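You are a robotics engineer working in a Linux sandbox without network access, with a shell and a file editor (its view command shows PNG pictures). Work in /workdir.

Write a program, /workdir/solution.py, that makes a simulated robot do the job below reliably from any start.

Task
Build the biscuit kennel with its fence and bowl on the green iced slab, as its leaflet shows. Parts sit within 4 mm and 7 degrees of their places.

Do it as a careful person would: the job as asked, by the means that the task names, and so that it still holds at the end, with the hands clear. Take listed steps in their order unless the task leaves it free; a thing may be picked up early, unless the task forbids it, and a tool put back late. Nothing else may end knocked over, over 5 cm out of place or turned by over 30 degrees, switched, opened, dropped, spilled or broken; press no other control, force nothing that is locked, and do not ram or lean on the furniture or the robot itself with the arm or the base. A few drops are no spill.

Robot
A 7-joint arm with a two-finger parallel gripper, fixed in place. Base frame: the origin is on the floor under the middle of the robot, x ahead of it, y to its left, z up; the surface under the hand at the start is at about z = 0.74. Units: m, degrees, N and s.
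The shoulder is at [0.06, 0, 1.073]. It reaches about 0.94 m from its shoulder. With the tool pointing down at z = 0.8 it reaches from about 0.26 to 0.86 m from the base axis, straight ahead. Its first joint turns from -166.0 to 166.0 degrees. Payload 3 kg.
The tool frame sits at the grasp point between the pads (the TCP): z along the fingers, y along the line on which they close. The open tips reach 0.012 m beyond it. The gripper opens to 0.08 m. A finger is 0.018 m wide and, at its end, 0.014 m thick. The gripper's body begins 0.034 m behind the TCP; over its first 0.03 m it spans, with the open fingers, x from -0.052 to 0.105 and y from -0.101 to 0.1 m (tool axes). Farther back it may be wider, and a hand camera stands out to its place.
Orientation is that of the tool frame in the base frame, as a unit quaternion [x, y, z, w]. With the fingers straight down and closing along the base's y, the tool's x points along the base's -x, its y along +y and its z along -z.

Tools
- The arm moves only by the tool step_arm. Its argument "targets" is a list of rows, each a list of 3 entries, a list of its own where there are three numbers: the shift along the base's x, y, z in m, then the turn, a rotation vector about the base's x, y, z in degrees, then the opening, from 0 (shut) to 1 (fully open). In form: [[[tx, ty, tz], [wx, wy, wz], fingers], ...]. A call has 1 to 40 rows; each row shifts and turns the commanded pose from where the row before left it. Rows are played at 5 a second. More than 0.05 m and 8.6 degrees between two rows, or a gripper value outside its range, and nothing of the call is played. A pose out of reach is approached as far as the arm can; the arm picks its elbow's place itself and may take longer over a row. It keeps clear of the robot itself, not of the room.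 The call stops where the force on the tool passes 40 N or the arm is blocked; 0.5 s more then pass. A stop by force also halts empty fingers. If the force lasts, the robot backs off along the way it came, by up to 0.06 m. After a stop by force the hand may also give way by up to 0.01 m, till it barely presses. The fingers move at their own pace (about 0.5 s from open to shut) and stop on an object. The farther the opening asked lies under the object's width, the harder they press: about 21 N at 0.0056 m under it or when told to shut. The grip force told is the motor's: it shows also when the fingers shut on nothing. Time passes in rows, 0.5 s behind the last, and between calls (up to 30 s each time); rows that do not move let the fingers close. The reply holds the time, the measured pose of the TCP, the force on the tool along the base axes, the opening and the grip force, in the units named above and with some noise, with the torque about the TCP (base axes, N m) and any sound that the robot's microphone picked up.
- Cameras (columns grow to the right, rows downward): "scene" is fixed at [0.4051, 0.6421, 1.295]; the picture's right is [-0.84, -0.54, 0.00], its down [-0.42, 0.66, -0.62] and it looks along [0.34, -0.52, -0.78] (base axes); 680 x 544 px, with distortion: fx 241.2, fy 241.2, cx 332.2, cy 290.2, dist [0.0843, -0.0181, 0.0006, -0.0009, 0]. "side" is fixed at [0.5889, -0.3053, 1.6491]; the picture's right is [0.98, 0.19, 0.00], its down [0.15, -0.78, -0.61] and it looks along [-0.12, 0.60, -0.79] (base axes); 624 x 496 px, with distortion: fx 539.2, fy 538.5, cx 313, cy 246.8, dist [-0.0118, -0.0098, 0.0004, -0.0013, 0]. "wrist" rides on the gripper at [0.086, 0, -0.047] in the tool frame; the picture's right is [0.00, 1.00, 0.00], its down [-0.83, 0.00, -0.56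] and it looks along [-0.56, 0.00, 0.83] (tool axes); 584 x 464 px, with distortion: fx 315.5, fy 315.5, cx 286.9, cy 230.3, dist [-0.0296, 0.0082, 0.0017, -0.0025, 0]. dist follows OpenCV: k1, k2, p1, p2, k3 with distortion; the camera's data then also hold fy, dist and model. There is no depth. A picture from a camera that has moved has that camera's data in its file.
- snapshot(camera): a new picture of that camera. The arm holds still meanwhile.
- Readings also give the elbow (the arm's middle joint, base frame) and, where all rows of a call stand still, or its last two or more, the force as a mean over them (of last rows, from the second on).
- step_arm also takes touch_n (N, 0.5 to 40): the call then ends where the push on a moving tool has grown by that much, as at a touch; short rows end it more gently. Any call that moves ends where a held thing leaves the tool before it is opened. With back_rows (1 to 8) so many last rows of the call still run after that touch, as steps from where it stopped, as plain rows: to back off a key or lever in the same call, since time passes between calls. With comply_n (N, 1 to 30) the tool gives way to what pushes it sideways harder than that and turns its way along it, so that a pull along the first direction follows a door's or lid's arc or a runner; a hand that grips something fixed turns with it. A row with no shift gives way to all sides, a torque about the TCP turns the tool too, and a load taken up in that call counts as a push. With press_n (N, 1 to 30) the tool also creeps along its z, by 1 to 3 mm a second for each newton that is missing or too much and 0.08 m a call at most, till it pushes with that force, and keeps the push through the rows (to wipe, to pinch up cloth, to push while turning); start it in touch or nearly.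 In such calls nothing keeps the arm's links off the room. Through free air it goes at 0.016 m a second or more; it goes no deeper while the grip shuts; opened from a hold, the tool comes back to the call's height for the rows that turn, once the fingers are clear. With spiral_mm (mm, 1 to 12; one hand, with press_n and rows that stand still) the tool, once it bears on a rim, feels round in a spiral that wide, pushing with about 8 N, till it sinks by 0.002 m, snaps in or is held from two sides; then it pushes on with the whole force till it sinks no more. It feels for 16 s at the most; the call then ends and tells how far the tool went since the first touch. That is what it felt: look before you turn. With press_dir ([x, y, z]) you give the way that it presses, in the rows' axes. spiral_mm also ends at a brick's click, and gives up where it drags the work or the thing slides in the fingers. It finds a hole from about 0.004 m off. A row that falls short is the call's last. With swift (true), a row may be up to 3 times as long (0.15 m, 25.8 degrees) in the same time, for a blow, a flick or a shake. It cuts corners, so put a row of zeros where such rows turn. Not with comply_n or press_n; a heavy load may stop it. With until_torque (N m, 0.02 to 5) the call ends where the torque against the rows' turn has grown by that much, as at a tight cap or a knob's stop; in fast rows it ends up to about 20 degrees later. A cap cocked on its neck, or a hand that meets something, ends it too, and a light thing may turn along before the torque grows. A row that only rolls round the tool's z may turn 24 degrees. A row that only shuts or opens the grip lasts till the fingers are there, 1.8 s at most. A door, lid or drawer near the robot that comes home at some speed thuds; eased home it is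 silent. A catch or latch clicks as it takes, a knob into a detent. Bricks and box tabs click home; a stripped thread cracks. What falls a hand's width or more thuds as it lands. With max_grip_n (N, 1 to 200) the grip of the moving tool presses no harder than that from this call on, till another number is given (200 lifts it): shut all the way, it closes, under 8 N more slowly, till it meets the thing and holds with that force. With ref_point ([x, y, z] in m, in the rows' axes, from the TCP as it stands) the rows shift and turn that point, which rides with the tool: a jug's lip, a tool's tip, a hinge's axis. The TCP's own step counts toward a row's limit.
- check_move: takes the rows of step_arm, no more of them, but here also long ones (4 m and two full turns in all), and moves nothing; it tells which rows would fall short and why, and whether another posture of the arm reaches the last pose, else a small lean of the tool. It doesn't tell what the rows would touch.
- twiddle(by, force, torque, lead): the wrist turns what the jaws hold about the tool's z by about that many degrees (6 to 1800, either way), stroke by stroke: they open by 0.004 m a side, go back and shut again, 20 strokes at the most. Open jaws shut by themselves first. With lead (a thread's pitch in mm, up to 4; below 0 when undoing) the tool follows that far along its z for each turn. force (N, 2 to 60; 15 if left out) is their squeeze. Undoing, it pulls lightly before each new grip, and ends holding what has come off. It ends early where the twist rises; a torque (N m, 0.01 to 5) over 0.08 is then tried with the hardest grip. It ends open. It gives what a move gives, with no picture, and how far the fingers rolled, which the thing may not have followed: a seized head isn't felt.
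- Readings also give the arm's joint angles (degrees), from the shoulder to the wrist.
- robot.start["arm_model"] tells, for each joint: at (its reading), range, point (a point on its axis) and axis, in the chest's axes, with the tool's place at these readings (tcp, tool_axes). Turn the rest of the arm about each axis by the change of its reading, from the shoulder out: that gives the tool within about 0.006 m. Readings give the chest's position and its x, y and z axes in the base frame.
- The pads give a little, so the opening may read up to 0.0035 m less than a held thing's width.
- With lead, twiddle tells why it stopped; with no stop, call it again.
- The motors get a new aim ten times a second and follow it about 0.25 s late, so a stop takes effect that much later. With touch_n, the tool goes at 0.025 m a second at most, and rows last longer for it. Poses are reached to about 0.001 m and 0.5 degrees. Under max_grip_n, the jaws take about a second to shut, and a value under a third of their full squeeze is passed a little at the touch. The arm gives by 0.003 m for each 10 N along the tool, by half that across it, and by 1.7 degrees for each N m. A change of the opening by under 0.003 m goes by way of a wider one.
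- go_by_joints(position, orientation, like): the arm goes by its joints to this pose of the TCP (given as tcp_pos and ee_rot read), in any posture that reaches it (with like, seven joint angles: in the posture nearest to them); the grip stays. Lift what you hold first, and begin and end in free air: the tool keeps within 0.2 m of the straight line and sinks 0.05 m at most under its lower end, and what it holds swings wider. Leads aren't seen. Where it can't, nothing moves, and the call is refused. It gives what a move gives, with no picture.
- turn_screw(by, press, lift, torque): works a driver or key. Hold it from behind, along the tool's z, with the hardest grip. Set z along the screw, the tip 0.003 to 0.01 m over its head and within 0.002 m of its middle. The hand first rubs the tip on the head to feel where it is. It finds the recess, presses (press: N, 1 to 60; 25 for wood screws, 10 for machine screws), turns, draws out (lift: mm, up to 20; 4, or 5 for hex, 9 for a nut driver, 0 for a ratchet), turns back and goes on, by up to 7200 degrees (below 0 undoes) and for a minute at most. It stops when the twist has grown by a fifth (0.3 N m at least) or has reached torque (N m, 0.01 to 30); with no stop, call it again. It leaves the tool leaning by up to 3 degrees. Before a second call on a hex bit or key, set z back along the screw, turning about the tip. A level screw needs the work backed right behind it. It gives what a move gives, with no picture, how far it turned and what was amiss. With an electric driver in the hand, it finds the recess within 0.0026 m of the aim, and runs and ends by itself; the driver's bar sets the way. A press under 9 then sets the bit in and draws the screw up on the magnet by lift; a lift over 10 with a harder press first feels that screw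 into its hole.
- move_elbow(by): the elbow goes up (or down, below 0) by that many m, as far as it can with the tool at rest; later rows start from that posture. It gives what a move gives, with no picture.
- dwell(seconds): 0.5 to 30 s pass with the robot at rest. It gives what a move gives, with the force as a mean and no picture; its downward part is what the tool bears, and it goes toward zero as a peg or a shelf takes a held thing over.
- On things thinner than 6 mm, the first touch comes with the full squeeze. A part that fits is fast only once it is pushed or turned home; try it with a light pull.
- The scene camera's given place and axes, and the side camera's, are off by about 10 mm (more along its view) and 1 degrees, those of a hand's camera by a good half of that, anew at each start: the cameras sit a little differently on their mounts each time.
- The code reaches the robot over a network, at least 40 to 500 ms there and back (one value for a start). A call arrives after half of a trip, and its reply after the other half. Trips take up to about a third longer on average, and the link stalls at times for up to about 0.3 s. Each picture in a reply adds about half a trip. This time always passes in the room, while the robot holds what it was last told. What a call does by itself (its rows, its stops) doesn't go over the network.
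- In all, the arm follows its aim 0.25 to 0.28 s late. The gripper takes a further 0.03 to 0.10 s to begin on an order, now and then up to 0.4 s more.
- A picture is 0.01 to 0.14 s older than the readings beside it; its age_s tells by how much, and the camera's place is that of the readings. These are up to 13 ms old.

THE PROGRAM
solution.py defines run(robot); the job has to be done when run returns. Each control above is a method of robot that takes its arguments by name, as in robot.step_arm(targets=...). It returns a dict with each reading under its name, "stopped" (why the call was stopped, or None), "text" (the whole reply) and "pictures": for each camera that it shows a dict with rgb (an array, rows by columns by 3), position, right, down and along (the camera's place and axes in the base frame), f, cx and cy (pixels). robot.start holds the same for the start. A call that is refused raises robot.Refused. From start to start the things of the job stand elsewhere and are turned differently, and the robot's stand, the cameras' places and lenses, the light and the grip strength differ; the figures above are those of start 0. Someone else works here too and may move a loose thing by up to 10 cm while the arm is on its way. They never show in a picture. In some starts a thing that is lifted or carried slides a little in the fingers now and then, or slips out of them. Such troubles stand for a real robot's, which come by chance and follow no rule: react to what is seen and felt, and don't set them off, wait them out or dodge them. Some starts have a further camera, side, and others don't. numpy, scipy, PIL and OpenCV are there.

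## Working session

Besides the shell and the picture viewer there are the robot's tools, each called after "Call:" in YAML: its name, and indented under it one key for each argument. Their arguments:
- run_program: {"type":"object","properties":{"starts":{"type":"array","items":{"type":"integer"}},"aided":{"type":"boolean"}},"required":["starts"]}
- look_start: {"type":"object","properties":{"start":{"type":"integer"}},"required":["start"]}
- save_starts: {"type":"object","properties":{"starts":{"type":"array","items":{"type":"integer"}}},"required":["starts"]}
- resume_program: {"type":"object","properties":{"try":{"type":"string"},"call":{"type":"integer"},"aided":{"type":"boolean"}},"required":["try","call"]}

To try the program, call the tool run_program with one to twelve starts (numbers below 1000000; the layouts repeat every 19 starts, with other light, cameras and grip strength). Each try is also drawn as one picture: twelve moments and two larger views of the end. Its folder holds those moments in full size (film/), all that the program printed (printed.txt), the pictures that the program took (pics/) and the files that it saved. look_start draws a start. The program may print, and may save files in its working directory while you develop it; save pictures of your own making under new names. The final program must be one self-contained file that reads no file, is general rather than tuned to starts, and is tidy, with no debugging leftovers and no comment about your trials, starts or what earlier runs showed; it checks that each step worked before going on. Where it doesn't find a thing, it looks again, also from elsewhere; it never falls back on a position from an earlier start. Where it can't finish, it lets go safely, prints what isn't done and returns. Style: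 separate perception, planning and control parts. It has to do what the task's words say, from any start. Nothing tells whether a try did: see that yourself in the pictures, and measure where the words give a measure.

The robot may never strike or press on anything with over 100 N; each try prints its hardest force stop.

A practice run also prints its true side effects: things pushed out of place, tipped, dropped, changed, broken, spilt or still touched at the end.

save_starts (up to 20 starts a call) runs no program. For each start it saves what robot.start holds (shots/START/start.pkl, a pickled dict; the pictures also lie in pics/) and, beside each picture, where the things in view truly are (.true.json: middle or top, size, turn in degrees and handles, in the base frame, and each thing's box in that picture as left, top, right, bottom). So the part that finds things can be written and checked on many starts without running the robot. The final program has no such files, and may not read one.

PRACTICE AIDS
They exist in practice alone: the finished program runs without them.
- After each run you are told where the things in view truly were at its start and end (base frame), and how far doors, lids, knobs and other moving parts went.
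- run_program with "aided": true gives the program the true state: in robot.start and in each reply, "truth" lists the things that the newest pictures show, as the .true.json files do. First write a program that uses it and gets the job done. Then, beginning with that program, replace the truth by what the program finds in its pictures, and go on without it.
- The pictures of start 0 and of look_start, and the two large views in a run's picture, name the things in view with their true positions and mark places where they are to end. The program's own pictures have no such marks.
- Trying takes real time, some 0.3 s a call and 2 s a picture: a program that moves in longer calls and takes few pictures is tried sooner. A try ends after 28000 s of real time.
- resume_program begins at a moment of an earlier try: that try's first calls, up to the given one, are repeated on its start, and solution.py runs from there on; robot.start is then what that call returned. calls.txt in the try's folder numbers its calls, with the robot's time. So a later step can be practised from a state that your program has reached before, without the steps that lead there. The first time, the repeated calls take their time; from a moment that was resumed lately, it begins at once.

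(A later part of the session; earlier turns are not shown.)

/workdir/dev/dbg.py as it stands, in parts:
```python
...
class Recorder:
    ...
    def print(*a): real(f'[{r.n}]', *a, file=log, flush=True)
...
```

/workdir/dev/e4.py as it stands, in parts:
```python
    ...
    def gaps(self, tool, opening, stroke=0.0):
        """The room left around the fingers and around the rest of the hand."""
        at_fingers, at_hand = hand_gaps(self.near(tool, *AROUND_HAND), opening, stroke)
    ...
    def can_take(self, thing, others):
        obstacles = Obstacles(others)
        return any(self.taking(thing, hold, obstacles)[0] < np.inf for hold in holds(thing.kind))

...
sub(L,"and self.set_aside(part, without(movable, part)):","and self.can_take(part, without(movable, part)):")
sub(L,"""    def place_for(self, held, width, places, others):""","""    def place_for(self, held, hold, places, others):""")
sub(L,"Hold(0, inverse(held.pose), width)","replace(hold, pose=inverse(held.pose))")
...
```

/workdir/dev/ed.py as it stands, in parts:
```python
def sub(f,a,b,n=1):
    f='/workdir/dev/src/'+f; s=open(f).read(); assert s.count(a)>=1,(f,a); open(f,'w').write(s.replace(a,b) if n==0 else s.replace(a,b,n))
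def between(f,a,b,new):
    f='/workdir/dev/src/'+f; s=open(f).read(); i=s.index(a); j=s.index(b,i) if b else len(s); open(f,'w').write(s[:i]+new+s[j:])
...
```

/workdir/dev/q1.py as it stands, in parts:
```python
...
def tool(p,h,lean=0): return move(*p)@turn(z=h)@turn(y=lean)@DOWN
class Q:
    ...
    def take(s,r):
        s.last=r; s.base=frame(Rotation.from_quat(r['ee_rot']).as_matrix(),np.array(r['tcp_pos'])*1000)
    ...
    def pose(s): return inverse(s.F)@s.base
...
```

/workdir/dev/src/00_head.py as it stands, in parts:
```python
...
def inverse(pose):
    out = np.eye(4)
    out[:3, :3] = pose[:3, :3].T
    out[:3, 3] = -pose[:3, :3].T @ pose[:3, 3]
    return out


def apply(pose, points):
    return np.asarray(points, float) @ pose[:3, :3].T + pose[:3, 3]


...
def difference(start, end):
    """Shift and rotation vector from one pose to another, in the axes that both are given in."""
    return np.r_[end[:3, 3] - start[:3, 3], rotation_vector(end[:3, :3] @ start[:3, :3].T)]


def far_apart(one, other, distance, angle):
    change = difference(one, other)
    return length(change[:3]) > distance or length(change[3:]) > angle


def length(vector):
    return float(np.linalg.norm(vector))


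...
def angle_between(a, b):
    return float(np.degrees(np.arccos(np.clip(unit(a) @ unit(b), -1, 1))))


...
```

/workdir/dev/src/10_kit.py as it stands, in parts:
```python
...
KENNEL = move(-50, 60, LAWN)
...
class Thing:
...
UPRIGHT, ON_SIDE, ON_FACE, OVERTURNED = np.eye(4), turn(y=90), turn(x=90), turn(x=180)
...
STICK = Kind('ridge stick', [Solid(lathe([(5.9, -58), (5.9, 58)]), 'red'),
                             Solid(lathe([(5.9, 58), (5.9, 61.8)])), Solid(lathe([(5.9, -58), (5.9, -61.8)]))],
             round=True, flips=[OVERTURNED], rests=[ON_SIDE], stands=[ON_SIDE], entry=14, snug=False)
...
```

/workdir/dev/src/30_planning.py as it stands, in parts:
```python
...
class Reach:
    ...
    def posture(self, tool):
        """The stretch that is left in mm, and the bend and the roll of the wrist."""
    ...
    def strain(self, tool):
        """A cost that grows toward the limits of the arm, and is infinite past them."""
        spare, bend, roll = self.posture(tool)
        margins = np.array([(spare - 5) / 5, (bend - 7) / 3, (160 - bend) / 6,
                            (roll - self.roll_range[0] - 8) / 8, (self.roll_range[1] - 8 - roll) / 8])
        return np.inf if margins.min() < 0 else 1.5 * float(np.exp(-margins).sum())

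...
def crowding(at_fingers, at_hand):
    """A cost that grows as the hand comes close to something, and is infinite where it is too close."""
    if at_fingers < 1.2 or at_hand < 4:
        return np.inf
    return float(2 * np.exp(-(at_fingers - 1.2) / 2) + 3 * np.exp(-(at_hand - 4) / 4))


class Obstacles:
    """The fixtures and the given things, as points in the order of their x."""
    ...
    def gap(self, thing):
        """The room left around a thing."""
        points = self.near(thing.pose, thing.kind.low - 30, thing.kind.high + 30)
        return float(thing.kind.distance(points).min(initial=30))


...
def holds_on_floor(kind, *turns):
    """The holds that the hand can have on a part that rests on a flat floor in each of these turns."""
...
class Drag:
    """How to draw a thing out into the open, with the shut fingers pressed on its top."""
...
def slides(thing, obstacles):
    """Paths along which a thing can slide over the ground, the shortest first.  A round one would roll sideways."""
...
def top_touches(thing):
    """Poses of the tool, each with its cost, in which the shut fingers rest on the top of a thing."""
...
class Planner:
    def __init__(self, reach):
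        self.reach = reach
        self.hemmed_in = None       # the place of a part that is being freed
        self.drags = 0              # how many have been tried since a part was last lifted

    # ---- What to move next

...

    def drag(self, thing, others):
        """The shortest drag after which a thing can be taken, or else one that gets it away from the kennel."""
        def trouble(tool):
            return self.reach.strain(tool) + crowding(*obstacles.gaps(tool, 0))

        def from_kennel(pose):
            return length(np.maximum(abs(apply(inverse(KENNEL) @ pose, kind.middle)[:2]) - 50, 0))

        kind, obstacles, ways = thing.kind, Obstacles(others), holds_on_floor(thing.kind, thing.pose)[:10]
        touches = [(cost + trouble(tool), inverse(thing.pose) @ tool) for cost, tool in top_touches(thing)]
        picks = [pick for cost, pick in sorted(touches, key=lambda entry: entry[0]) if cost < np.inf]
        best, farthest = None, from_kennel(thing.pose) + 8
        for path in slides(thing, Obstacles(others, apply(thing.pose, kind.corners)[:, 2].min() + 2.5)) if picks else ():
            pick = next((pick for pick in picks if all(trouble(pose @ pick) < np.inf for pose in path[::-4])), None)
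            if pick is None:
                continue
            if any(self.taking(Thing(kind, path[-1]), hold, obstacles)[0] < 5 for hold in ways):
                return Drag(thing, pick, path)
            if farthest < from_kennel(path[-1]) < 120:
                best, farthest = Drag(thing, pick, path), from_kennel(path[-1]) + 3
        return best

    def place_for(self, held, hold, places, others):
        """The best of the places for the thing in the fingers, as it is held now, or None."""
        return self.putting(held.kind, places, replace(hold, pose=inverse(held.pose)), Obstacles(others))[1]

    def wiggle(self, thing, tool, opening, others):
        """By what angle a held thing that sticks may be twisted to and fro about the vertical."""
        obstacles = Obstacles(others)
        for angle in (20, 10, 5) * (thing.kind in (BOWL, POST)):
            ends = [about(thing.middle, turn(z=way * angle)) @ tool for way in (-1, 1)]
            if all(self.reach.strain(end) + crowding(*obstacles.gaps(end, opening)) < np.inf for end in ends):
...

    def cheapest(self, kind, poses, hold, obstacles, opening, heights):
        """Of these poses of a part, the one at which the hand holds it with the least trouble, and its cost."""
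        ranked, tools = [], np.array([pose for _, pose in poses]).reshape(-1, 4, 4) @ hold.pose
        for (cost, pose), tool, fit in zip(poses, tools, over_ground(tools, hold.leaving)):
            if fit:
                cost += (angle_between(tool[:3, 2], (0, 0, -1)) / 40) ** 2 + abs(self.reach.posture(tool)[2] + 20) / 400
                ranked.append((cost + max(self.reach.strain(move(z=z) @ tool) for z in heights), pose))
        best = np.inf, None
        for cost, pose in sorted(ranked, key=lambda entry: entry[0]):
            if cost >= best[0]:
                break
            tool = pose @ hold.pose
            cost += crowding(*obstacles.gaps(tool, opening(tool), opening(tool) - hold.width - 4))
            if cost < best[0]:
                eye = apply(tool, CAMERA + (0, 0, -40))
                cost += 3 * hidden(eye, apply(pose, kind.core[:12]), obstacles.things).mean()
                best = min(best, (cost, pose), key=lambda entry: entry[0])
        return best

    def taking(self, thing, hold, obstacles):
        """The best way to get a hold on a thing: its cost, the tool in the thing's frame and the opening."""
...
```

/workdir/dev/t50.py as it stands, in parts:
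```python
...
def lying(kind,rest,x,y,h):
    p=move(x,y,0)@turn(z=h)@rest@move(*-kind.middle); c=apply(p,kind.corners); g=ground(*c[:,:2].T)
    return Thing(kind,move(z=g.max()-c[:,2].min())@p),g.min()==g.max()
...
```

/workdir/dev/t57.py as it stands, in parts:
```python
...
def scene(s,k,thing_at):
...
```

```bash
cd /workdir; sed -n 1,200p runs/020_start115/log.txt | cut -c1-260 | sed -n 14,90p; sed -n 345,362p runs/020_start115/calls.txt
```

```text
[78]      gripped 7.6 [ 0.1 -0.6  1. ] [-0.5 -0.3 -0.   0.1  0.  -0.1]
[82]      held [-0.7  0.3  0.3  0.  -0.4  0.1] 1.03
[85]      touch (0, 0) 5.3 [ 0.4  0.4  5.3  0.1 -0.   0.2] [-0.4 -1.4 -0.1]
[87]      touch (0, 0) -0.7 [ 0.1 -0.3 -0.7  0.   0.4  0.2] [ 0.   0.3 -0.1]
[91]      examine doorway gable [-50.   19.5  17.9] yaw -179.9 tilt 0.0 q 1.04 [0.5 0.1]
[93]      examine doorway gable [-49.6  19.8  18.3] yaw 180.0 tilt 0.0 q 0.99 [0.6 0. ]
[93]    seated [0.6 0. ]
[93] right wall: side wall to seat cost 1.2 from [-270.   -34.8   30.7] w 8 h 180 lean 0 post [267.  25. -78.] h 90 lean 0 post [170.  37. -13.]
[95]      examine side wall [-270.3  -34.5   -0.8] yaw 179.9 tilt 0.0 q 0.61 [0.6 0.1]
[97]      examine side wall [-270.1  -34.9    0.1] yaw 179.8 tilt 0.0 q 0.90 [0.4 0.1]
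[100]      gripped 7.3 [0.6 0.1 0.6] [-0.2 -1.  -0.3 -0.1 -0.  -0.1]
[102] Setback: INJECTED drop at row 24/29.
[112]    review 1 ['post [-203.    -4.6    0.7] yaw 0.5 tilt 0.0 q 0.51', 'side wall [-37.9  85.7  21.8] yaw -0.0 tilt 81.1 q 0.71', 'roof [215.3  85.    0.3] yaw 179.9 tilt 0.0 q 0.68', 'closed gable [-49.3  99.6  18.6] yaw -180.0 tilt 13.2 q 0.59']
[165]    review 0 ['side wall [-37.9  85.7  21.8] yaw -0.0 tilt 81.1 q 0.71', 'roof [215.3  85.    0.3] yaw 179.9 tilt 0.0 q 0.68', 'closed gable [-49.3  99.6  18.6] yaw -180.0 tilt 13.2 q 0.59']
[165] back gable: closed gable to seat cost 1.2 from [-49.4 111.   67.2] w 8 h -180 lean 13 post [ 74.  67. -99.] h 180 lean 0 post [141.  43. -99.]
[167]      examine closed gable [-49.4  99.6  18.2] yaw 179.9 tilt 13.5 q 0.55 [0.5 0.3]
[169]      examine closed gable [-49.   99.6  18.8] yaw 180.0 tilt 13.4 q 0.81 [0.2 0.5]
[173]      gripped 7.4 [-0.1 -0.6 -0.3] [-1.3  0.3 -1.   0.1  0.1  0.3]
[177]      held [-0.5 -0.6  0.4 -0.  -0.4 -0.1] 1.11
[182]      touch (0, 0) -0.5 [ 0.6 -0.4 -0.5 -0.1 -0.1 -0.2] [0.  0.1 0.1]
[186]      examine closed gable [-49.5  99.8  17.9] yaw 180.0 tilt 0.0 q 1.02 [0.6 0. ]
[188]      examine closed gable [-49.4  99.8  17.4] yaw 179.9 tilt 0.0 q 0.83 [0.9 0.1]
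[188]    seated [0.9 0.1]
[188] front gable: doorway gable to seat cost 1.5 from [-50.5   8.9  67.2] w 8 h 180 lean 14 post [ 282.   13. -102.] h 180 lean 0 post [ 220.   35. -100.]
[190]      examine doorway gable [-50.2  21.   18.2] yaw 179.8 tilt 13.4 q 0.81 [0.7 0.6]
[192]      examine doorway gable [-49.9  20.8  18.6] yaw 179.7 tilt 13.5 q 0.91 [0.4 0.7]
[197]      gripped 7.2 [-0.2  0.2  1.1] [-0.1 -0.8  0.2 -0.2  0.3 -0.1]
[201]      held [-0.8  0.8  0.2 -0.1 -0.5  0.3] 1.1
[206]      touch (0, 0) -0.5 [-0.4  0.2 -0.5  0.2  0.2 -0.3] [-0.2 -0.2  0.2]
[210]      examine doorway gable [-50.3  20.5  18. ] yaw 179.8 tilt 0.0 q 1.03 [0.6 0.2]
[212]      examine doorway gable [-50.   20.6  17.7] yaw 179.7 tilt 0.0 q 0.83 [0.7 0.3]
[212]    seated [0.7 0.3]
[212] right wall: doorway gable PARK side wall [-180.    90.    -0.2] yaw 90.0 tilt 0.0 q 1.00 cost 1.7 from [-50.   20.6  67.7] w 8 h 180 lean 0 post [ 219.   35. -100.] h 90 lean 0 post [158.  40.   2.]
[214]      examine doorway gable [-50.4  20.6  17.5] yaw 179.7 tilt 0.0 q 0.71 [0.5 0. ]
[216]      examine doorway gable [-50.6  20.7  17.2] yaw 179.8 tilt 0.0 q 0.83 [0.8 0.1]
[222]      gripped 7.0 [-0.6  0.1  0.6] [ 0.5  0.3 -0.4 -0.1 -0.   0. ]
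[226]      held [-0.5 -0.2  0.3 -0.1 -0.3  0.1] 1.02
[232]      examine doorway gable [-178.8   90.3   -0.2] yaw 90.1 tilt 0.0 q 1.01 [1.2 0.1]
[234]      examine doorway gable [-178.8   90.7   -0.4] yaw 90.0 tilt 0.0 q 0.99 [1.4 0. ]
[234] front gable: closed gable PARK doorway gable [ 135.  -105.    -0.2] yaw 60.0 tilt 0.0 q 1.00 cost 1.8 from [-49.4  99.8  67.4] w 8 h 180 lean 0 post [141.  43. -99.] h 60 lean 0 post [268.  29.  -3.]
[236]      examine closed gable [-49.3  99.8  17.5] yaw 179.9 tilt 0.0 q 0.55 [0.1 0. ]
[238]      examine closed gable [-49.4  99.8  17.5] yaw 180.0 tilt 0.0 q 0.79 [0.1 0.1]
[244]      gripped 7.2 [-0.8 -0.7  0.4] [ 1.4  1.2 -0.7 -0.1 -0.   0.3]
[248]      held [-0.5 -1.   0.4 -0.1 -0.3 -0.2] 1.04
[255]      examine closed gable [ 134.9 -104.2   -0. ] yaw 59.9 tilt 0.0 q 0.94 [0.9 0.1]
[257]      examine closed gable [ 135.3 -103.6   -0.4] yaw 59.8 tilt 0.0 q 0.84 [1.5 0.2]
[257] back gable: side wall PARK closed gable [ 375.5 -108.2   57.7] yaw -120.0 tilt 90.0 q 1.00 cost 18.1 from [-37.9  55.1  26.6] w 61.6 h -178 lean 31 post [156.  48. -89.] h 150 lean 60 post [  28.   98. -118.]
[259]      examine side wall [-38.1  87.2  21.9] yaw -0.2 tilt 80.8 q 0.95 [1.5 0.5]
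[261]      examine side wall [-38.   87.2  22. ] yaw -0.2 tilt 80.7 q 1.01 [1.6 0.6]
[267]      gripped 58.1 [ 0.6  1.2 -0.1] [ 0.1 -0.8 -0.8  0.2 -0.2  0.2]
[271]      held [-0.5 -1.1  0.7  0.2 -0.5 -0.1] 0.76
[277]      examine side wall [ 375.2 -108.4   57.6] yaw 41.2 tilt 90.0 q 1.23 [0.4 0.2]
[279]      examine side wall [ 375.2 -108.3   57.6] yaw 12.3 tilt 90.0 q 1.07 [0.3 0. ]
[279] back gable: closed gable to seat cost 0.9 from [ 135.3 -103.6   49.6] w 8 h 60 lean 0 post [266.  29.  -2.] h 180 lean 0 post [141.  43. -99.]
[281]      examine closed gable [ 135.5 -103.3   -0.8] yaw 59.8 tilt 0.0 q 0.63 [0.5 0. ]
[283]      examine closed gable [ 135.5 -103.3   -0.9] yaw 59.9 tilt 0.0 q 0.81 [0.5 0. ]
[286]      gripped 7.3 [-0.4  0.4 -0.7] [ 0.  -0.8  0.5  0.1 -0.1  0.1]
[290]      held [ 0.  -0.4  0.8 -0.   0.   0. ] 1.0
[294]      touch (0, 0) -1.2 [ 0.9 -0.2 -1.2 -0.1  0.4  0.3] [-1.9 -0.8  0.1]
[298]      examine closed gable [-49.6  99.8  18. ] yaw -179.8 tilt 0.0 q 0.71 [0.5 0.2]
[300]      examine closed gable [-48.7  99.7  17.8] yaw -179.8 tilt 0.0 q 0.77 [1.3 0.2]
[300]    seated [1.3 0.2]
[300] front gable: doorway gable to seat cost 1.1 from [-178.8   90.7   49.6] w 8 h 90 lean 0 post [157.  40.   2.] h 180 lean 0 post [ 220.   35. -100.]
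[302]      examine doorway gable [-178.5   90.8   -0.8] yaw 90.0 tilt 0.0 q 0.91 [0.5 0. ]
[304]      examine doorway gable [-178.9   90.5    0.3] yaw 89.9 tilt 0.0 q 0.99 [0.7 0.1]
[308]      gripped 7.3 [-0.1  0.8  0.4] [ 0.9 -0.1  0.6 -0.1  0.  -0.3]
[312]      held [-0.  -0.5  0.4 -0.2  0.   0.2] 1.07
[315]      touch (0, 0) -0.4 [ 0.4  0.6 -0.4 -0.   0.   0.1] [-0.8 -1.6  1.3]
[319]      examine doorway gable [-49.7  20.7  17.9] yaw 180.0 tilt 0.0 q 1.06 [0.8 0. ]
[321]      examine doorway gable [-49.5  20.6  17.4] yaw 179.9 tilt 0.0 q 0.97 [1.  0.1]
[321]    seated [1.  0.1]
[321] right wall: side wall to seat cost 1.3 from [-269.9 -109.8   30.4] w 8 h 180 lean 0 post [339.  18. -76.] h 90 lean 0 post [170.  37. -13.]
[324]      examine side wall [-270.4 -109.7   -1. ] yaw -0.0 tilt 0.0 q 0.76 [0.6 0. ]
[326]      examine side wall [-270.2 -109.9   -0.3] yaw -0.1 tilt 0.0 q 0.88 [0.4 0.1]
[332]      gripped 7.2 [-0.  -1.6  0.7] [-0.1  1.   0.2 -0.4  0.1  0.1]
[336]      held [ 0.  -0.7  0.5 -0.3  0.  -0. ] 1.12
[342]      touch (0, 0) -0.8 [ 0.7 -0.1 -0.8  0.3  0.3 -0.1] [ 0.4 -0.7  0.6]
345 830.0 s step_arm
346 831.4 s step_arm
347 831.7 s snapshot
348 836.9 s step_arm
349 837.0 s snapshot
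350 855.5 s step_arm
351 864.2 s step_arm
352 871.5 s step_arm
353 872.9 s move_elbow
354 873.1 s snapshot
355 876.8 s step_arm
356 878.9 s step_arm
357 880.4 s step_arm
358 882.7 s step_arm
359 887.6 s go_by_joints
360 889.5 s step_arm
361 892.6 s step_arm
362 892.7 s snapshot
```

```bash
cd /workdir; tail -32 runs/020_start122/log.txt | cut -c1-260; echo; grep -n "" runs/020_start114/log.txt | sed -n '/\[512\]/,$p' | cut -c1-260 | head -70
```

```text
[172]      gripped 16.5 [-0.6 -0.1 -0. ] [-0.3 -1.1  0.2 -0.  -0.  -0.2]
[175]      held [-0.1 -0.6  0.   0.2 -0.3  0.1] 0.91
[178]      touch (0, 0) 0.4 [ 0.5  0.5  0.4 -0.  -0.2  0.3] [ 0.6 -0.2  0.3]
[182]      examine roof [-20.9  60.4  97.9] yaw -0.2 tilt 35.1 q 1.22 [0.9 0.3]
[184]      examine roof [-20.7  60.3  98. ] yaw -0.2 tilt 35.0 q 1.23 [0.9 0.3]
[184]    seated [0.9 0.3]
[184] ridge stick: ridge stick to seat cost 2.3 from [270.3 -25.3  13.6] w 12 h -0 lean 0 post [175.  31.  59.] h 90 lean 0 post [189.  42.  -0.]
[186]      examine ridge stick [271.3 -25.1  14. ] yaw 179.8 tilt 90.0 q 1.25 [1.1 0.1]
[188]      examine ridge stick [271.6 -25.2  13.8] yaw 179.9 tilt 90.0 q 1.23 [1.3 0. ]
[191]      gripped 10.6 [-0.1 -0.8  1. ] [-0.1  0.1  0.2  0.  -0.1  0.2]
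[193] Setback: INJECTED drop at row 23/29.
[205]    review 0 []
[213]    review 0 []
[221]    review 0 []
[229]    review 0 []
[237]    review 0 []
[245]    review 0 []
[253]    review 0 []
[261]    review 0 []
[269]    review 0 []
[277]    review 0 []
[285]    review 0 []
[293]    review 0 []
[301]    review 0 []
[309]    review 0 []
[317]    review 0 []
[325]    review 0 []
[333]    review 0 []
[341]    review 0 []
[349]    review 0 []
[350] Not done: ridge stick, bowl, post 1, post 2, post 3, post 4, side rail, front rail.
[350] END ['ridge stick'] clock 1327.2 calls 350 cpu 886

107:[512] Setback: INJECTED drop at row 16/29.
108:[524]    review 1 []
109:[524] ridge stick: ridge stick to seat cost 4.7 from [126.7  16.4  24.3] w 12 h 29 lean 0 post [166.  34.  38.] h 90 lean 0 post [167.  44.  -5.]
110:[526]      examine ridge stick [126.4  16.1  24.5] yaw -151.1 tilt 90.0 q 1.28 [0.5 0.2]
111:[528]      examine ridge stick [126.4  16.   24.2] yaw -151.0 tilt 90.0 q 1.41 [0.5 0.1]
112:[532]      gripped 10.6 [0.5 0.1 0.3] [-0.1 -0.1 -0.5  0.  -0.3  0. ]
113:[535]      held [-0.2  0.  -0.8 -0.   1.  -0. ] 1.83
114:[540]      touch (0, 0) -0.3 [ 0.5  0.1 -0.3 -0.2  0.5 -0. ] [-0.3  0.1  0. ]
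115:[544]      examine ridge stick [-49.6  59.9 124.6] yaw 89.8 tilt 90.0 q 2.15 [0.5 0.2]
116:[546]      examine ridge stick [-49.6  59.9 124.7] yaw 89.7 tilt 90.0 q 2.12 [0.6 0.3]
117:[546]    seated [0.6 0.3]
118:[546] bowl: bowl to seat cost 5.2 from [ -62.  -159.4    9.5] w 32 h -90 lean 8 post [ 367.   20. -186.] h 180 lean 8 post [ 141.   40. -108.]
119:[548]      examine bowl [ -61.6 -158.4    1.2] yaw -0.1 tilt 0.0 q 0.87 [1.3 0. ]
120:[550]      examine bowl [ -61.9 -158.2    1.4] yaw -0.4 tilt 0.0 q 1.02 [1.5 0. ]
121:[553]      gripped 30.5 [0.4 0.5 0.1] [ 0.2  0.5 -0.7 -0.   0.1 -0.3]
122:[555] Setback: INJECTED drop at row 13/27.
123:[566]    review 1 []
124:[566] bowl: bowl to seat cost 4.9 from [ -44.1 -118.6   10.6] w 32 h 180 lean 8 post [ 347.   15. -103.] h 180 lean 8 post [ 141.   40. -108.]
125:[568]      examine bowl [ -43.2 -118.6    2.4] yaw 0.1 tilt 0.0 q 1.18 [1.3 0. ]
126:[570]      examine bowl [ -43.9 -118.2    1.6] yaw -0.3 tilt 0.0 q 1.08 [0.5 0. ]
127:[575]      gripped 30.4 [1.1 0.6 0.4] [ 0.5  0.1  0.4  0.1 -0.1 -0.1]
128:[579]      held [ 0.2 -0.   0.3 -0.1  0.5  0. ] 0.77
129:[581]      touch (0, 0) 1.2 [ 0.3  0.2  1.2  0.1  0.1 -0.3] [ 0.6  0.4 -0.2]
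130:[585]      examine bowl [63.  72.5 18.7] yaw -180.0 tilt 0.0 q 1.00 [1.3 0. ]
131:[587]      examine bowl [63.8 72.7 19.2] yaw -180.0 tilt 0.0 q 0.97 [1.2 0. ]
132:[587]    seated [1.2 0. ]
133:[587] post 1: post to seat cost 4.2 from [ -15.2 -188.5   16. ] w 14 h -166 lean 16 post [ 385.   21. -127.] h 165 lean 16 post [239.  30. -97.]
134:[589]      examine post [ -14.8 -189.1   -8.3] yaw -0.8 tilt 0.0 q 1.19 [1.1 0. ]
135:[591]      examine post [ -14.9 -188.6   -8.7] yaw -0.7 tilt 0.0 q 1.20 [0.5 0. ]
136:[594]      gripped 12.9 [ 0.4 -0.9  0.5] [-0.4  0.1  0.  -0.   0.1  0.1]
137:[598]    SLAB MOVED [ 0.4 -0.4 -0.   0.  -0.   0. ] 0.9034621890770421 1.1161321207022599
138:[598]      held [ 0.1 -0.4 -0.3  0.3  0.1 -0.1] 0.98
139:[601]      touch (0, 0) 0.4 [ 0.2  0.6  0.4 -0.2  0.   0. ] [ 0.2 -0.9  1.4]
140:[605]      examine post [ 32.  -13.1  18.4] yaw 165.0 tilt 0.0 q 1.35 [0.4 0. ]
141:[607]      examine post [ 31.7 -13.   18.4] yaw 165.0 tilt 0.0 q 1.35 [0.5 0. ]
142:[607]    seated [0.5 0. ]
143:[607] post 2: post to seat cost 3.2 from [-120.2 -173.5   16.8] w 14 h 105 lean 8 post [384.  19. -11.] h 45 lean 8 post [190.  41.  22.]
144:[609]      examine post [-120.3 -173.6   -8.2] yaw -0.5 tilt 0.0 q 0.95 [0.2 0. ]
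145:[611]      examine post [-120.4 -173.8   -8.7] yaw -0.2 tilt 0.0 q 0.92 [0.5 0. ]
146:[615]      gripped 12.8 [0.2 0.9 1.1] [ 0.4 -0.4 -0.3  0.  -0.2 -0. ]
147:[619]      held [ 0.1 -0.3 -0.6  0.1  0.2  0. ] 0.83
148:[621]      touch (0, 0) 9.4 [-0.5 -0.3  9.4 -0.1 -0.3 -0.2] [-0.8  0.6  0.7]
149:[623]      touch (0, 0) 0.8 [-0.9 -0.4  0.8 -0.1 -0.3 -0.2] [ 0.4  1.5 -0.1]
150:[627]      examine post [111.9 -13.   18.1] yaw 45.0 tilt 0.0 q 0.66 [0.1 0. ]
151:[629]      examine post [111.6 -13.4  18.3] yaw 45.0 tilt 0.0 q 0.80 [0.6 0. ]
152:[629]    seated [0.6 0. ]
153:[629] post 3: post PARK post [ 362.5 -113.3    6.9] yaw 30.0 tilt 90.0 q 1.00 cost 14.9 from [  71.7 -150.9    7.5] w 50 h 112 lean 0 post [348.  12. -46.] h -150 lean 0 post [ 161.   32. -169.]
154:[631]      examine post [  95.4 -142.3    7.4] yaw -158.5 tilt 90.0 q 1.05 [0.7 0.6]
155:[633]      examine post [  95.2 -142.7    7.9] yaw -158.6 tilt 90.0 q 1.34 [1.1 0.8]
156:[636]      gripped 48.9 [ 0.2 -0.6  0.7] [-0.2 -0.8 -0.8 -0.1  0.   0.2]
157:[640]      held [ 0.   0.5 -0.2  0.2  0.1 -0.1] 1.59
158:[646]      examine post [ 360.1 -115.2    7.7] yaw 120.2 tilt 90.0 q 1.49 [3.  0.2]
159:[648]      examine post [ 359.8 -115.4    7.5] yaw 120.5 tilt 90.0 q 1.38 [3.2 0.5]
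160:[648] post 3: post to seat cost 8.9 from [ 372.5 -137.     7.5] w 14 h -60 lean 49 post [157.  47.  76.] h 180 lean 41 post [ 101.   70. -121.]
161:[651]      examine post [ 359.7 -115.5    7.7] yaw -59.0 tilt 90.0 q 0.88 [0.2 0.5]
162:[653]      examine post [ 359.5 -115.5    7.2] yaw 120.8 tilt 90.0 q 1.17 [0.4 0.3]
163:[659]      gripped 12.8 [ 0.1 -0.8  0.1] [ 0.2 -0.7 -0.1 -0.1  0.4  0.3]
164:[664]      held [ 0.1 -0.2  0.3 -0.   0.1  0.1] 1.57
165:[666]      touch (0, 0) -0.6 [ 0.5  0.1 -0.6 -0.2 -0.1 -0.2] [ 0.8 -0.6  0.3]
166:[670]      examine post [112.2  34.9  18.3] yaw -180.0 tilt 0.0 q 1.27 [0.4 0. ]
167:[672]      examine post [111.7  34.8  18.4] yaw -180.0 tilt 0.0 q 1.08 [0.5 0. ]
168:[672]    seated [0.5 0. ]
169:[682]    review 1 []
170:[736]    review 1 []
171:[745]    review 1 []
172:[799]    review 1 []
173:[809]    review 1 []
174:[870]    review 1 []
175:[880]    review 1 []
176:[935]    review 1 []
```

View /workdir/runs/020_start122/film.png

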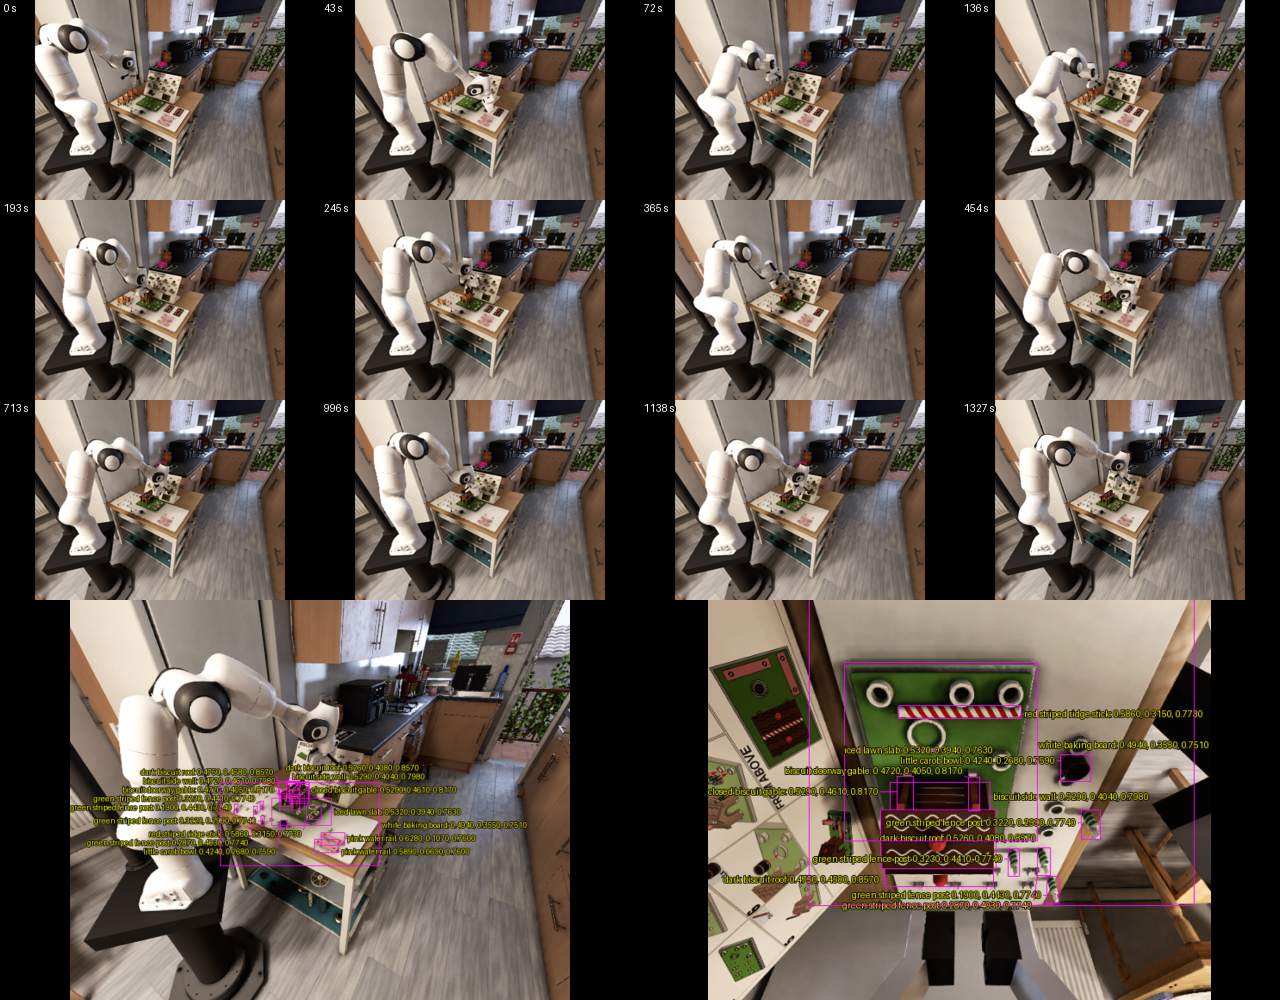

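```bash
cd /workdir/dev; cat ed.py t57.py t59.py; sed -n 1,80p t50.py; cat lib.py | head -40
```

```text
def sub(f,a,b,n=1):
    f='/workdir/dev/src/'+f; s=open(f).read(); assert s.count(a)>=1,(f,a); open(f,'w').write(s.replace(a,b) if n==0 else s.replace(a,b,n))
def between(f,a,b,new):
    f='/workdir/dev/src/'+f; s=open(f).read(); i=s.index(a); j=s.index(b,i) if b else len(s); open(f,'w').write(s[:i]+new+s[j:])
H,K,P,L,C,J='00_head.py','10_kit.py','20_perception.py','30_planning.py','40_control.py','50_job.py'
from t50 import *
import cProfile,pstats
def scene(s,k,thing_at):
    R=Reach(start_of(s)); R.board=board_of(s); P=Planner(R); loose=layout(s); seats=leaflet(); things=list(loose)
    for seat in seats[:k+1]:
        c=sorted([t for t in things if t.kind is seat.kind and not any(q.takes(t) for q in seats)],key=lambda t:t.off(seat.pose)[0])
        if not c: return None
        things.remove(c[0]); src=c[0]
        if seat is not seats[k]: things.append(Thing(seat.kind,seat.pose))
    t=thing_at(src,seats[k],things)
    return (P,t,things,seats) if t is not None else None
if __name__=='__main__':
    P,t,things,seats=scene(4,9,lambda *a:lying(POST,ON_SIDE,48,26,44)[0])
    print({k.name:len(holds(k)) for k in KINDS.values()})
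    cProfile.run('print(P.can_take(t,things))','/tmp/p'); pstats.Stats('/tmp/p').sort_stats('cumtime').print_stats(12)
from t57 import *
for f in sys.argv[1:]:
    s,k,pose=pickle.load(open(f,'rb')); P,t,things,seats=scene(s,k,lambda src,seat,th:Thing(seat.kind,pose)); t0=time.time()
    if -95<t.middle[0]<-5 and 20<t.middle[1]<100 and k>5: continue
    d=P.drag(t,things); txt='NONE touches %d'%sum(P.reach.strain(tool)+crowding(*Obstacles(things).gaps(tool,0))<np.inf for c,tool in list(top_touches(t))[::7])
    if d: T=t.pose@d.pick; txt=f'drag {(apply(d.path[-1],t.kind.middle)-t.middle).round()[:2]} turn {difference(t.pose,d.path[-1])[5]:.0f} tool h {split_turn(T)[0]:.0f} lean {length(split_turn(T)[1]):.0f}'
    print(f[5:-4],s,seats[k].name,t.middle.round(),'h%.0f'%bearing(t.pose[:3,2] if t.kind.round else t.pose[:3,0]),txt,f'{time.time()-t0:.0f}s',flush=True)
from lib import *
import lib
# planner on made-up drops
def sim(s,k,thing_at,verbose=False):
    R=Reach(start_of(s)); R.board=board_of(s); P=Planner(R); loose=layout(s); seats=leaflet(); things=list(loose)
    for seat in seats[:k+1]:
        c=sorted([t for t in things if t.kind is seat.kind and not any(q.takes(t) for q in seats)],key=lambda t:t.off(seat.pose)[0])
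        if not c: return None
        things.remove(c[0]); src=c[0]
        if seat is not seats[k]: things.append(Thing(seat.kind,seat.pose))
    t=thing_at(src,seats[k],things)
    if t is None: return None
    things.append(t); moves=[]; at=t.middle.round(); up=t.pose[2,:3].round(1); hh=bearing(t.pose[:3,2] if t.kind.round else t.pose[:3,0]); t0=time.time()
    last=max(i for i,q in enumerate(seats) if q.kind is t.kind)
    for n in range(int(os.environ.get('N',24))):
        empty=[q for q in seats if not any(map(q.takes,things))]
        if not empty or seats.index(empty[0])>last: break
        if not spare_parts(empty[0],seats,things) or any(q.takes(t) for q in seats): break
        pl=P.next_transfer(empty[0],seats,things)
        if pl is None: moves.append('NONE'); break
        if isinstance(pl,Drag): moves.append('DRAG'); pl.thing.pose=pl.path[-1]; continue
        P.drags=0
        pl.thing.pose=move(z=-pl.seat.drop if pl.seat else 0)@pl.place
        if pl.seat: pl.thing.pose=pl.seat.pose
        elif pl.thing.kind in (RAIL,BOWL,ROOF) and 0.2<pl.place[2,2]<0.87: pl.thing.pose=lying(pl.thing.kind,UPRIGHT,*pl.thing.middle[:2],bearing(pl.place[:3,0]))[0].pose
        if os.environ.get('V'): print('    ',pl.thing.kind.name,pl.thing.middle.round(),pl.thing.pose[:3,2].round(1),[(round(split_turn(T)[0]),round(length(split_turn(T)[1]))) for T in (pl.place@pl.hold.pose,)],pl.hold.width,flush=True)
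        moves.append(('*' if pl.thing is t else '')+pl.thing.kind.name.split()[-1]+('>S' if pl.seat else '>p')+f'{pl.cost:.0f}')
    else: moves.append('LOOP')
    print(s,seats[k].name,at,up,'h%.0f'%hh,' '.join(moves),f'{time.time()-t0:.0f}s',flush=True)
def lying(kind,rest,x,y,h):
    p=move(x,y,0)@turn(z=h)@rest@move(*-kind.middle); c=apply(p,kind.corners); g=ground(*c[:,:2].T)
    return Thing(kind,move(z=g.max()-c[:,2].min())@p),g.min()==g.max()
def random_drop(rng,onslab):
    def f(src,seat,things):
        ob=Obstacles(things)
        for _ in range(300):
            u=rng.uniform(0.2,1.1); xy=src.middle[:2]*(1-u)+seat.pose[:2,3]*u+rng.normal(size=2)*45
            if onslab and off_slab(*xy)>40: continue
            rests=seat.kind.rests[:1] if seat.kind in (ROOF,STICK) else seat.kind.rests[1:]+seat.kind.rests[:1]*(seat.kind in (BOWL,RAIL))*2
            t,flat=lying(seat.kind,rests[rng.integers(len(rests))],*xy,rng.uniform(0,360))
            if flat and xy[1]>-190 and ob.gap(Thing(t.kind,move(z=2.5)@t.pose))>1: return t
    return f
if __name__=='__main__':
    if sys.argv[1]=='x':
        sim(81%19,11,lambda *a:lying(POST,ON_SIDE,88,29,30)[0])
        sim(81%19,11,lambda *a:lying(POST,ON_SIDE,75,20,120)[0])
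        sim(86%19,6,lambda *a:lying(STICK,ON_SIDE,24,50,90)[0])
        c=pickle.load(open('cases/015_start86_0277.pkl','rb')); f=Stocktaking([view_of(e,c[0]) for e in c],leaflet()).take(scene_of(c[0])[2:])
        sim(86%19,6,lambda *a:[t for t in f if t.kind is STICK][0])
    elif sys.argv[1].endswith('.pkl'):
        for f in sys.argv[1:]:
            s,k,pose=pickle.load(open(f,'rb')); print(f[5:-4],end=' '); sim(s,k,lambda src,seat,th:Thing(seat.kind,pose))
    else:
        rng=np.random.default_rng(int(sys.argv[1]))
        for i in range(int(sys.argv[2])): sim(int(rng.integers(19)),int(rng.integers(14)),random_drop(rng,True))
import glob,pickle,time,sys
for f in sorted(glob.glob('/workdir/dev/src/[0-9]*.py')): exec(compile(open(f).read(),f,'exec'))
np.set_printoptions(suppress=True,precision=2,linewidth=200)
MG=frame(np.array([[0,-.8269,-.5624],[1,0,0],[0,-.5624,.8269]]),(85.8,0,-47.6))
def old(f,opening=80,white=(1.03,1,.95)):
    he=np.load('/workdir/dev/he0.npy'); F=move(529.2,319.7,749.1)@turn(z=-45)
    d=pickle.load(open(f,'rb')); v=View(d['pictures']['wrist'],d.get('opening',opening/1000)*1000,white)
    v.camera=inverse(F)@v.given@twist(he); v.tool=inverse(F)@v.given@inverse(MG); return v
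def V0(n): return old(f'/workdir/runs/002_start0/{n}.pkl' if n[0]=='v' else f'/workdir/runs/003_start0/{n}.pkl' if n[0]=='w' else f'/workdir/runs/007_start0/{n}.pkl')
def bgr(v,s=1): return cv2.resize((v.rgb[:,:,::-1].clip(0,1)*255).astype(np.uint8),None,fx=s,fy=s,interpolation=cv2.INTER_CUBIC)
def sheet(ims,nc,out='/workdir/dev/a.png'):
    ims=list(ims); h=max(i.shape[0] for i in ims); w=max(i.shape[1] for i in ims)
    ims=[np.pad(i,((0,h-i.shape[0]),(0,w-i.shape[1]),(0,0))) for i in ims]
    while len(ims)%nc: ims.append(np.zeros_like(ims[0]))
    cv2.imwrite(out,np.vstack([np.hstack(ims[i:i+nc]) for i in range(0,len(ims),nc)]))
PAL=dict(white=(110,110,110),lawn=(0,120,0),cocoa=(120,40,40),biscuit=(0,140,255),carob=(255,0,0),pink=(255,150,255),red=(0,0,255),mint=(255,255,0))
def classes(v):
    im=np.zeros(v.rgb.shape,np.uint8)
    for c,col in PAL.items(): im[v.shade(c,v.camera[2,3]*1.15 if v.camera is not None else 300)>127]=col
    im[(v.shade('cocoa')>127)&(v.shade('biscuit')>127)&(v.shade('carob')<128)]=(0,70,130)
    return im
def overlay(v,things,others=(),s=3,crop=True,reach=2):
    im=bgr(v,s); P=[]
    for t in things:
        pose=inverse(v.camera)@t.pose; e=find_edges(v,t,pose,reach,[o for o in others if o is not t]); m=misfit(v,e,pose); p=v.project(apply(pose,e.points)); P.append(p)
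        for q,w,r in zip(p,e.weights,m):
            cv2.circle(im,tuple(np.round(((q+.5)*s-.5)*16).astype(int)),int(16*max(1,s/2.5)),(0,255,255) if w>.1 and abs(r)<1.2 else (255,0,255) if w>.1 else (255,80,0),-1,cv2.LINE_AA,4)
    P=np.vstack(P) if P else np.zeros((0,2))
    if crop and len(P):
        a=np.maximum(P.min(0)-15,0).astype(int)*s; b=(P.max(0)+15).astype(int)*s; im=im[a[1]:b[1],a[0]:b[0]]
    return im[::-1,::-1]
def show(t): 
    z=t.pose[:3,2]; return f"{t.kind.name:13s} at {t.pose[:3,3].round(1)} yaw {bearing(t.pose[:3,0]):.1f} z {z.round(3)} q {t.quality:.2f}"
import json
ORG={}
def board_of(s):
    s%=19
    if s not in ORG:
        for c in ('scene','wrist'):
            g=[t for t in json.load(open(f'/workdir/shots/{s}/pics/000_{c}.true.json'))['things'] if t['name'].startswith('closed')]
```

```bash
cd /workdir/dev; cp -r src src_v5; cat > t64.py <<'E'
from t57 import *
P,t,things,seats=scene(122%19,6,lambda *a:lying(STICK,ON_SIDE,93,36,90)[0])
print(t.middle,Obstacles(things,20.5).gap(t),P.can_take(t,things))
W=holds_on_floor(STICK,t.pose); print(len(W),[ (round(h.cost,1),h.pose[2,3].round()) for h in W[:60]])
ob=Obstacles(things)
tt=[(c,T) for c,T in top_touches(t) if P.reach.strain(T)+crowding(*ob.gaps(T,0))<np.inf]; print(len(tt))
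S=list(slides(t,Obstacles(things,20.5))); print([ (difference(p[0],p[-1]).round()[[0,1,5]].tolist(),P.can_take(Thing(STICK,p[-1]),things)) for p in S])
print(P.drag(t,things))
pickle.dump((8,6,t.pose),open('hard/stick122.pkl','wb'))
E
time python t64.py
```

```text
[93.  36.  23.9] 1.2415586677226695 False
428 [(1.1, np.float64(0.0)), (1.5, np.float64(0.0)), (1.5, np.float64(0.0)), (2.3, np.float64(0.0)), (2.7, np.float64(0.0)), (2.7, np.float64(0.0)), (2.8, np.float64(20.0)), (2.8, np.float64(-20.0)), (3.1, np.float64(0.0)), (3.1, np.float64(0.0)), (3.2, np.float64(20.0)), (3.2, np.float64(-20.0)), (3.2, np.float64(20.0)), (3.2, np.float64(-20.0)), (np.float64(3.3), np.float64(0.0)), (np.float64(3.3), np.float64(0.0)), (np.float64(3.3), np.float64(4.0)), (np.float64(3.3), np.float64(2.0)), (np.float64(3.3), np.float64(-2.0)), (np.float64(3.3), np.float64(-4.0)), (np.float64(3.4), np.float64(2.0)), (np.float64(3.4), np.float64(-2.0)), (3.5, np.float64(0.0)), (3.5, np.float64(0.0)), (np.float64(3.5), np.float64(-7.0)), (np.float64(3.5), np.float64(-7.0)), (np.float64(3.5), np.float64(-3.0)), (np.float64(3.5), np.float64(-5.0)), (np.float64(3.5), np.float64(-9.0)), (np.float64(3.5), np.float64(-5.0)), (np.float64(3.5), np.float64(7.0)), (np.float64(3.5), np.float64(7.0)), (np.float64(3.5), np.float64(11.0)), (np.float64(3.5), np.float64(9.0)), (np.float64(3.5), np.float64(5.0)), (np.float64(3.5), np.float64(5.0)), (np.float64(3.5), np.float64(-11.0)), (np.float64(3.5), np.float64(3.0)), (np.float64(3.6), np.float64(-9.0)), (np.float64(3.6), np.float64(9.0)), (np.float64(3.8), np.float64(-14.0)), (np.float64(3.8), np.float64(-14.0)), (np.float64(3.8), np.float64(-10.0)), (np.float64(3.8), np.float64(-12.0)), (np.float64(3.8), np.float64(-12.0)), (np.float64(3.8), np.float64(14.0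)), (np.float64(3.8), np.float64(14.0)), (np.float64(3.8), np.float64(18.0)), (np.float64(3.8), np.float64(12.0)), (np.float64(3.8), np.float64(12.0)), (np.float64(3.8), np.float64(-18.0)), (np.float64(3.8), np.float64(10.0)), (np.float64(3.8), np.float64(-7.0)), (np.float64(3.8), np.float64(7.0)), (np.float64(3.8), np.float64(-16.0)), (np.float64(3.8), np.float64(16.0)), (np.float64(3.8), np.float64(-14.0)), (np.float64(3.8), np.float64(14.0)), (np.float64(3.9), np.float64(16.0)), (np.float64(3.9), np.float64(-16.0))]
261
[([0.0, 12.0, 0.0], False), ([0.0, -12.0, 0.0], False), ([0.0, 25.0, 0.0], False), ([0.0, -25.0, 0.0], True), ([-10.0, 6.0, -20.0], False), ([-12.0, 0.0, -20.0], False), ([-10.0, -6.0, -20.0], False), ([-6.0, -10.0, -20.0], False), ([-13.0, -22.0, -20.0], True), ([0.0, 45.0, 0.0], False), ([-0.0, -45.0, 0.0], True), ([0.0, 12.0, -40.0], True), ([-6.0, 10.0, -40.0], True), ([-10.0, 6.0, -40.0], True), ([0.0, 70.0, 0.0], True), ([0.0, 12.0, -60.0], True), ([-6.0, 10.0, -60.0], True), ([-10.0, 6.0, -60.0], True)]
None
real	0m16.521s
user	0m16.577s
sys	0m0.116s
```

```bash
cd /workdir/dev; cat > e10.py <<'E'
from ed import *
between(L,'    def drag(self, thing, others):','    def place_for(','''    def drag(self, thing, others):
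        """The shortest drag after which a thing is easy to take.

        Failing that, the one after which it is easiest to take, or else one that gets it away from the kennel.
        """
        def trouble(tool):
            return self.reach.strain(tool) + crowding(*obstacles.gaps(tool, 0))

        def difficulty(drag, ways):
            return min(self.taking(Thing(kind, drag.path[-1]), hold, obstacles)[0] for hold in ways)

        def from_kennel(pose):
            return length(np.maximum(abs(apply(inverse(KENNEL) @ pose, kind.middle)[:2]) - 50, 0))

        kind, obstacles, ways, drags = thing.kind, Obstacles(others), holds_on_floor(thing.kind, thing.pose), []
        touches = [(cost + trouble(tool), inverse(thing.pose) @ tool) for cost, tool in top_touches(thing)]
        picks = [pick for cost, pick in sorted(touches, key=lambda entry: entry[0]) if cost < np.inf]
        if not picks or not ways:
            return None
        for path in slides(thing, Obstacles(others, apply(thing.pose, kind.corners)[:, 2].min() + 2.5)):
            pick = next((pick for pick in picks if all(trouble(pose @ pick) < np.inf for pose in path[::-4])), None)
            if pick is not None:
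                drags.append(Drag(thing, pick, path))
                if difficulty(drags[-1], ways[:10]) < 5:
                    return drags[-1]
        rated = [(difficulty(drag, ways[::len(ways) // 60 + 1]), drag) for drag in drags[::len(drags) // 25 + 1]]
        rated += [(200 - from_kennel(drag.path[-1]), drag) for drag in drags
                  if from_kennel(thing.pose) + 8 < from_kennel(drag.path[-1]) < 120]
        return min([(999, None)] + rated, key=lambda entry: entry[0])[1]

''')
sub(L,"""        self.drags = 0              # how many have been tried since a part was last lifted
""","""        self.drags = 0              # how many have been tried since a part was last lifted
        self.failures = []          # tool poses at which taking a part has gone wrong
""")
sub(L,"""                cost += (angle_between(tool[:3, 2], (0, 0, -1)) / 40) ** 2 + abs(self.reach.posture(tool)[2] + 20) / 400
""","""                cost += (angle_between(tool[:3, 2], (0, 0, -1)) / 40) ** 2 + abs(self.reach.posture(tool)[2] + 20) / 400
                cost += self.misgiving(tool)
""")
sub(L,"""    def cheapest(self, kind,""",'''    def misgiving(self, tool):
        """A cost for a tool pose like those that have failed before.  After three failures it is not tried again."""
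        count = sum(not far_apart(tool, failure, 25, 20) for failure in self.failures
                    if length(tool[:3, 3] - failure[:3, 3]) < 25)
        return (0, 1, 6, np.inf)[min(count, 3)]

    def cheapest(self, kind,''')
E
python e10.py; time python t64.py | tail -1 | cut -c1-100; V=1 python t50.py hard/stick122.pkl
```

```text
       [ 0. ,  0. ,  0. ,  1. ]])])
stick122      ridge stick [-50.  60. 124.] [0. 1. 0.] [(90, 0)] 12
8 ridge stick [93. 36. 24.] [-1.  0.  0.] h90 DRAG *stick>S5 9s
real	0m17.895s
user	0m18.161s
sys	0m0.044s
```

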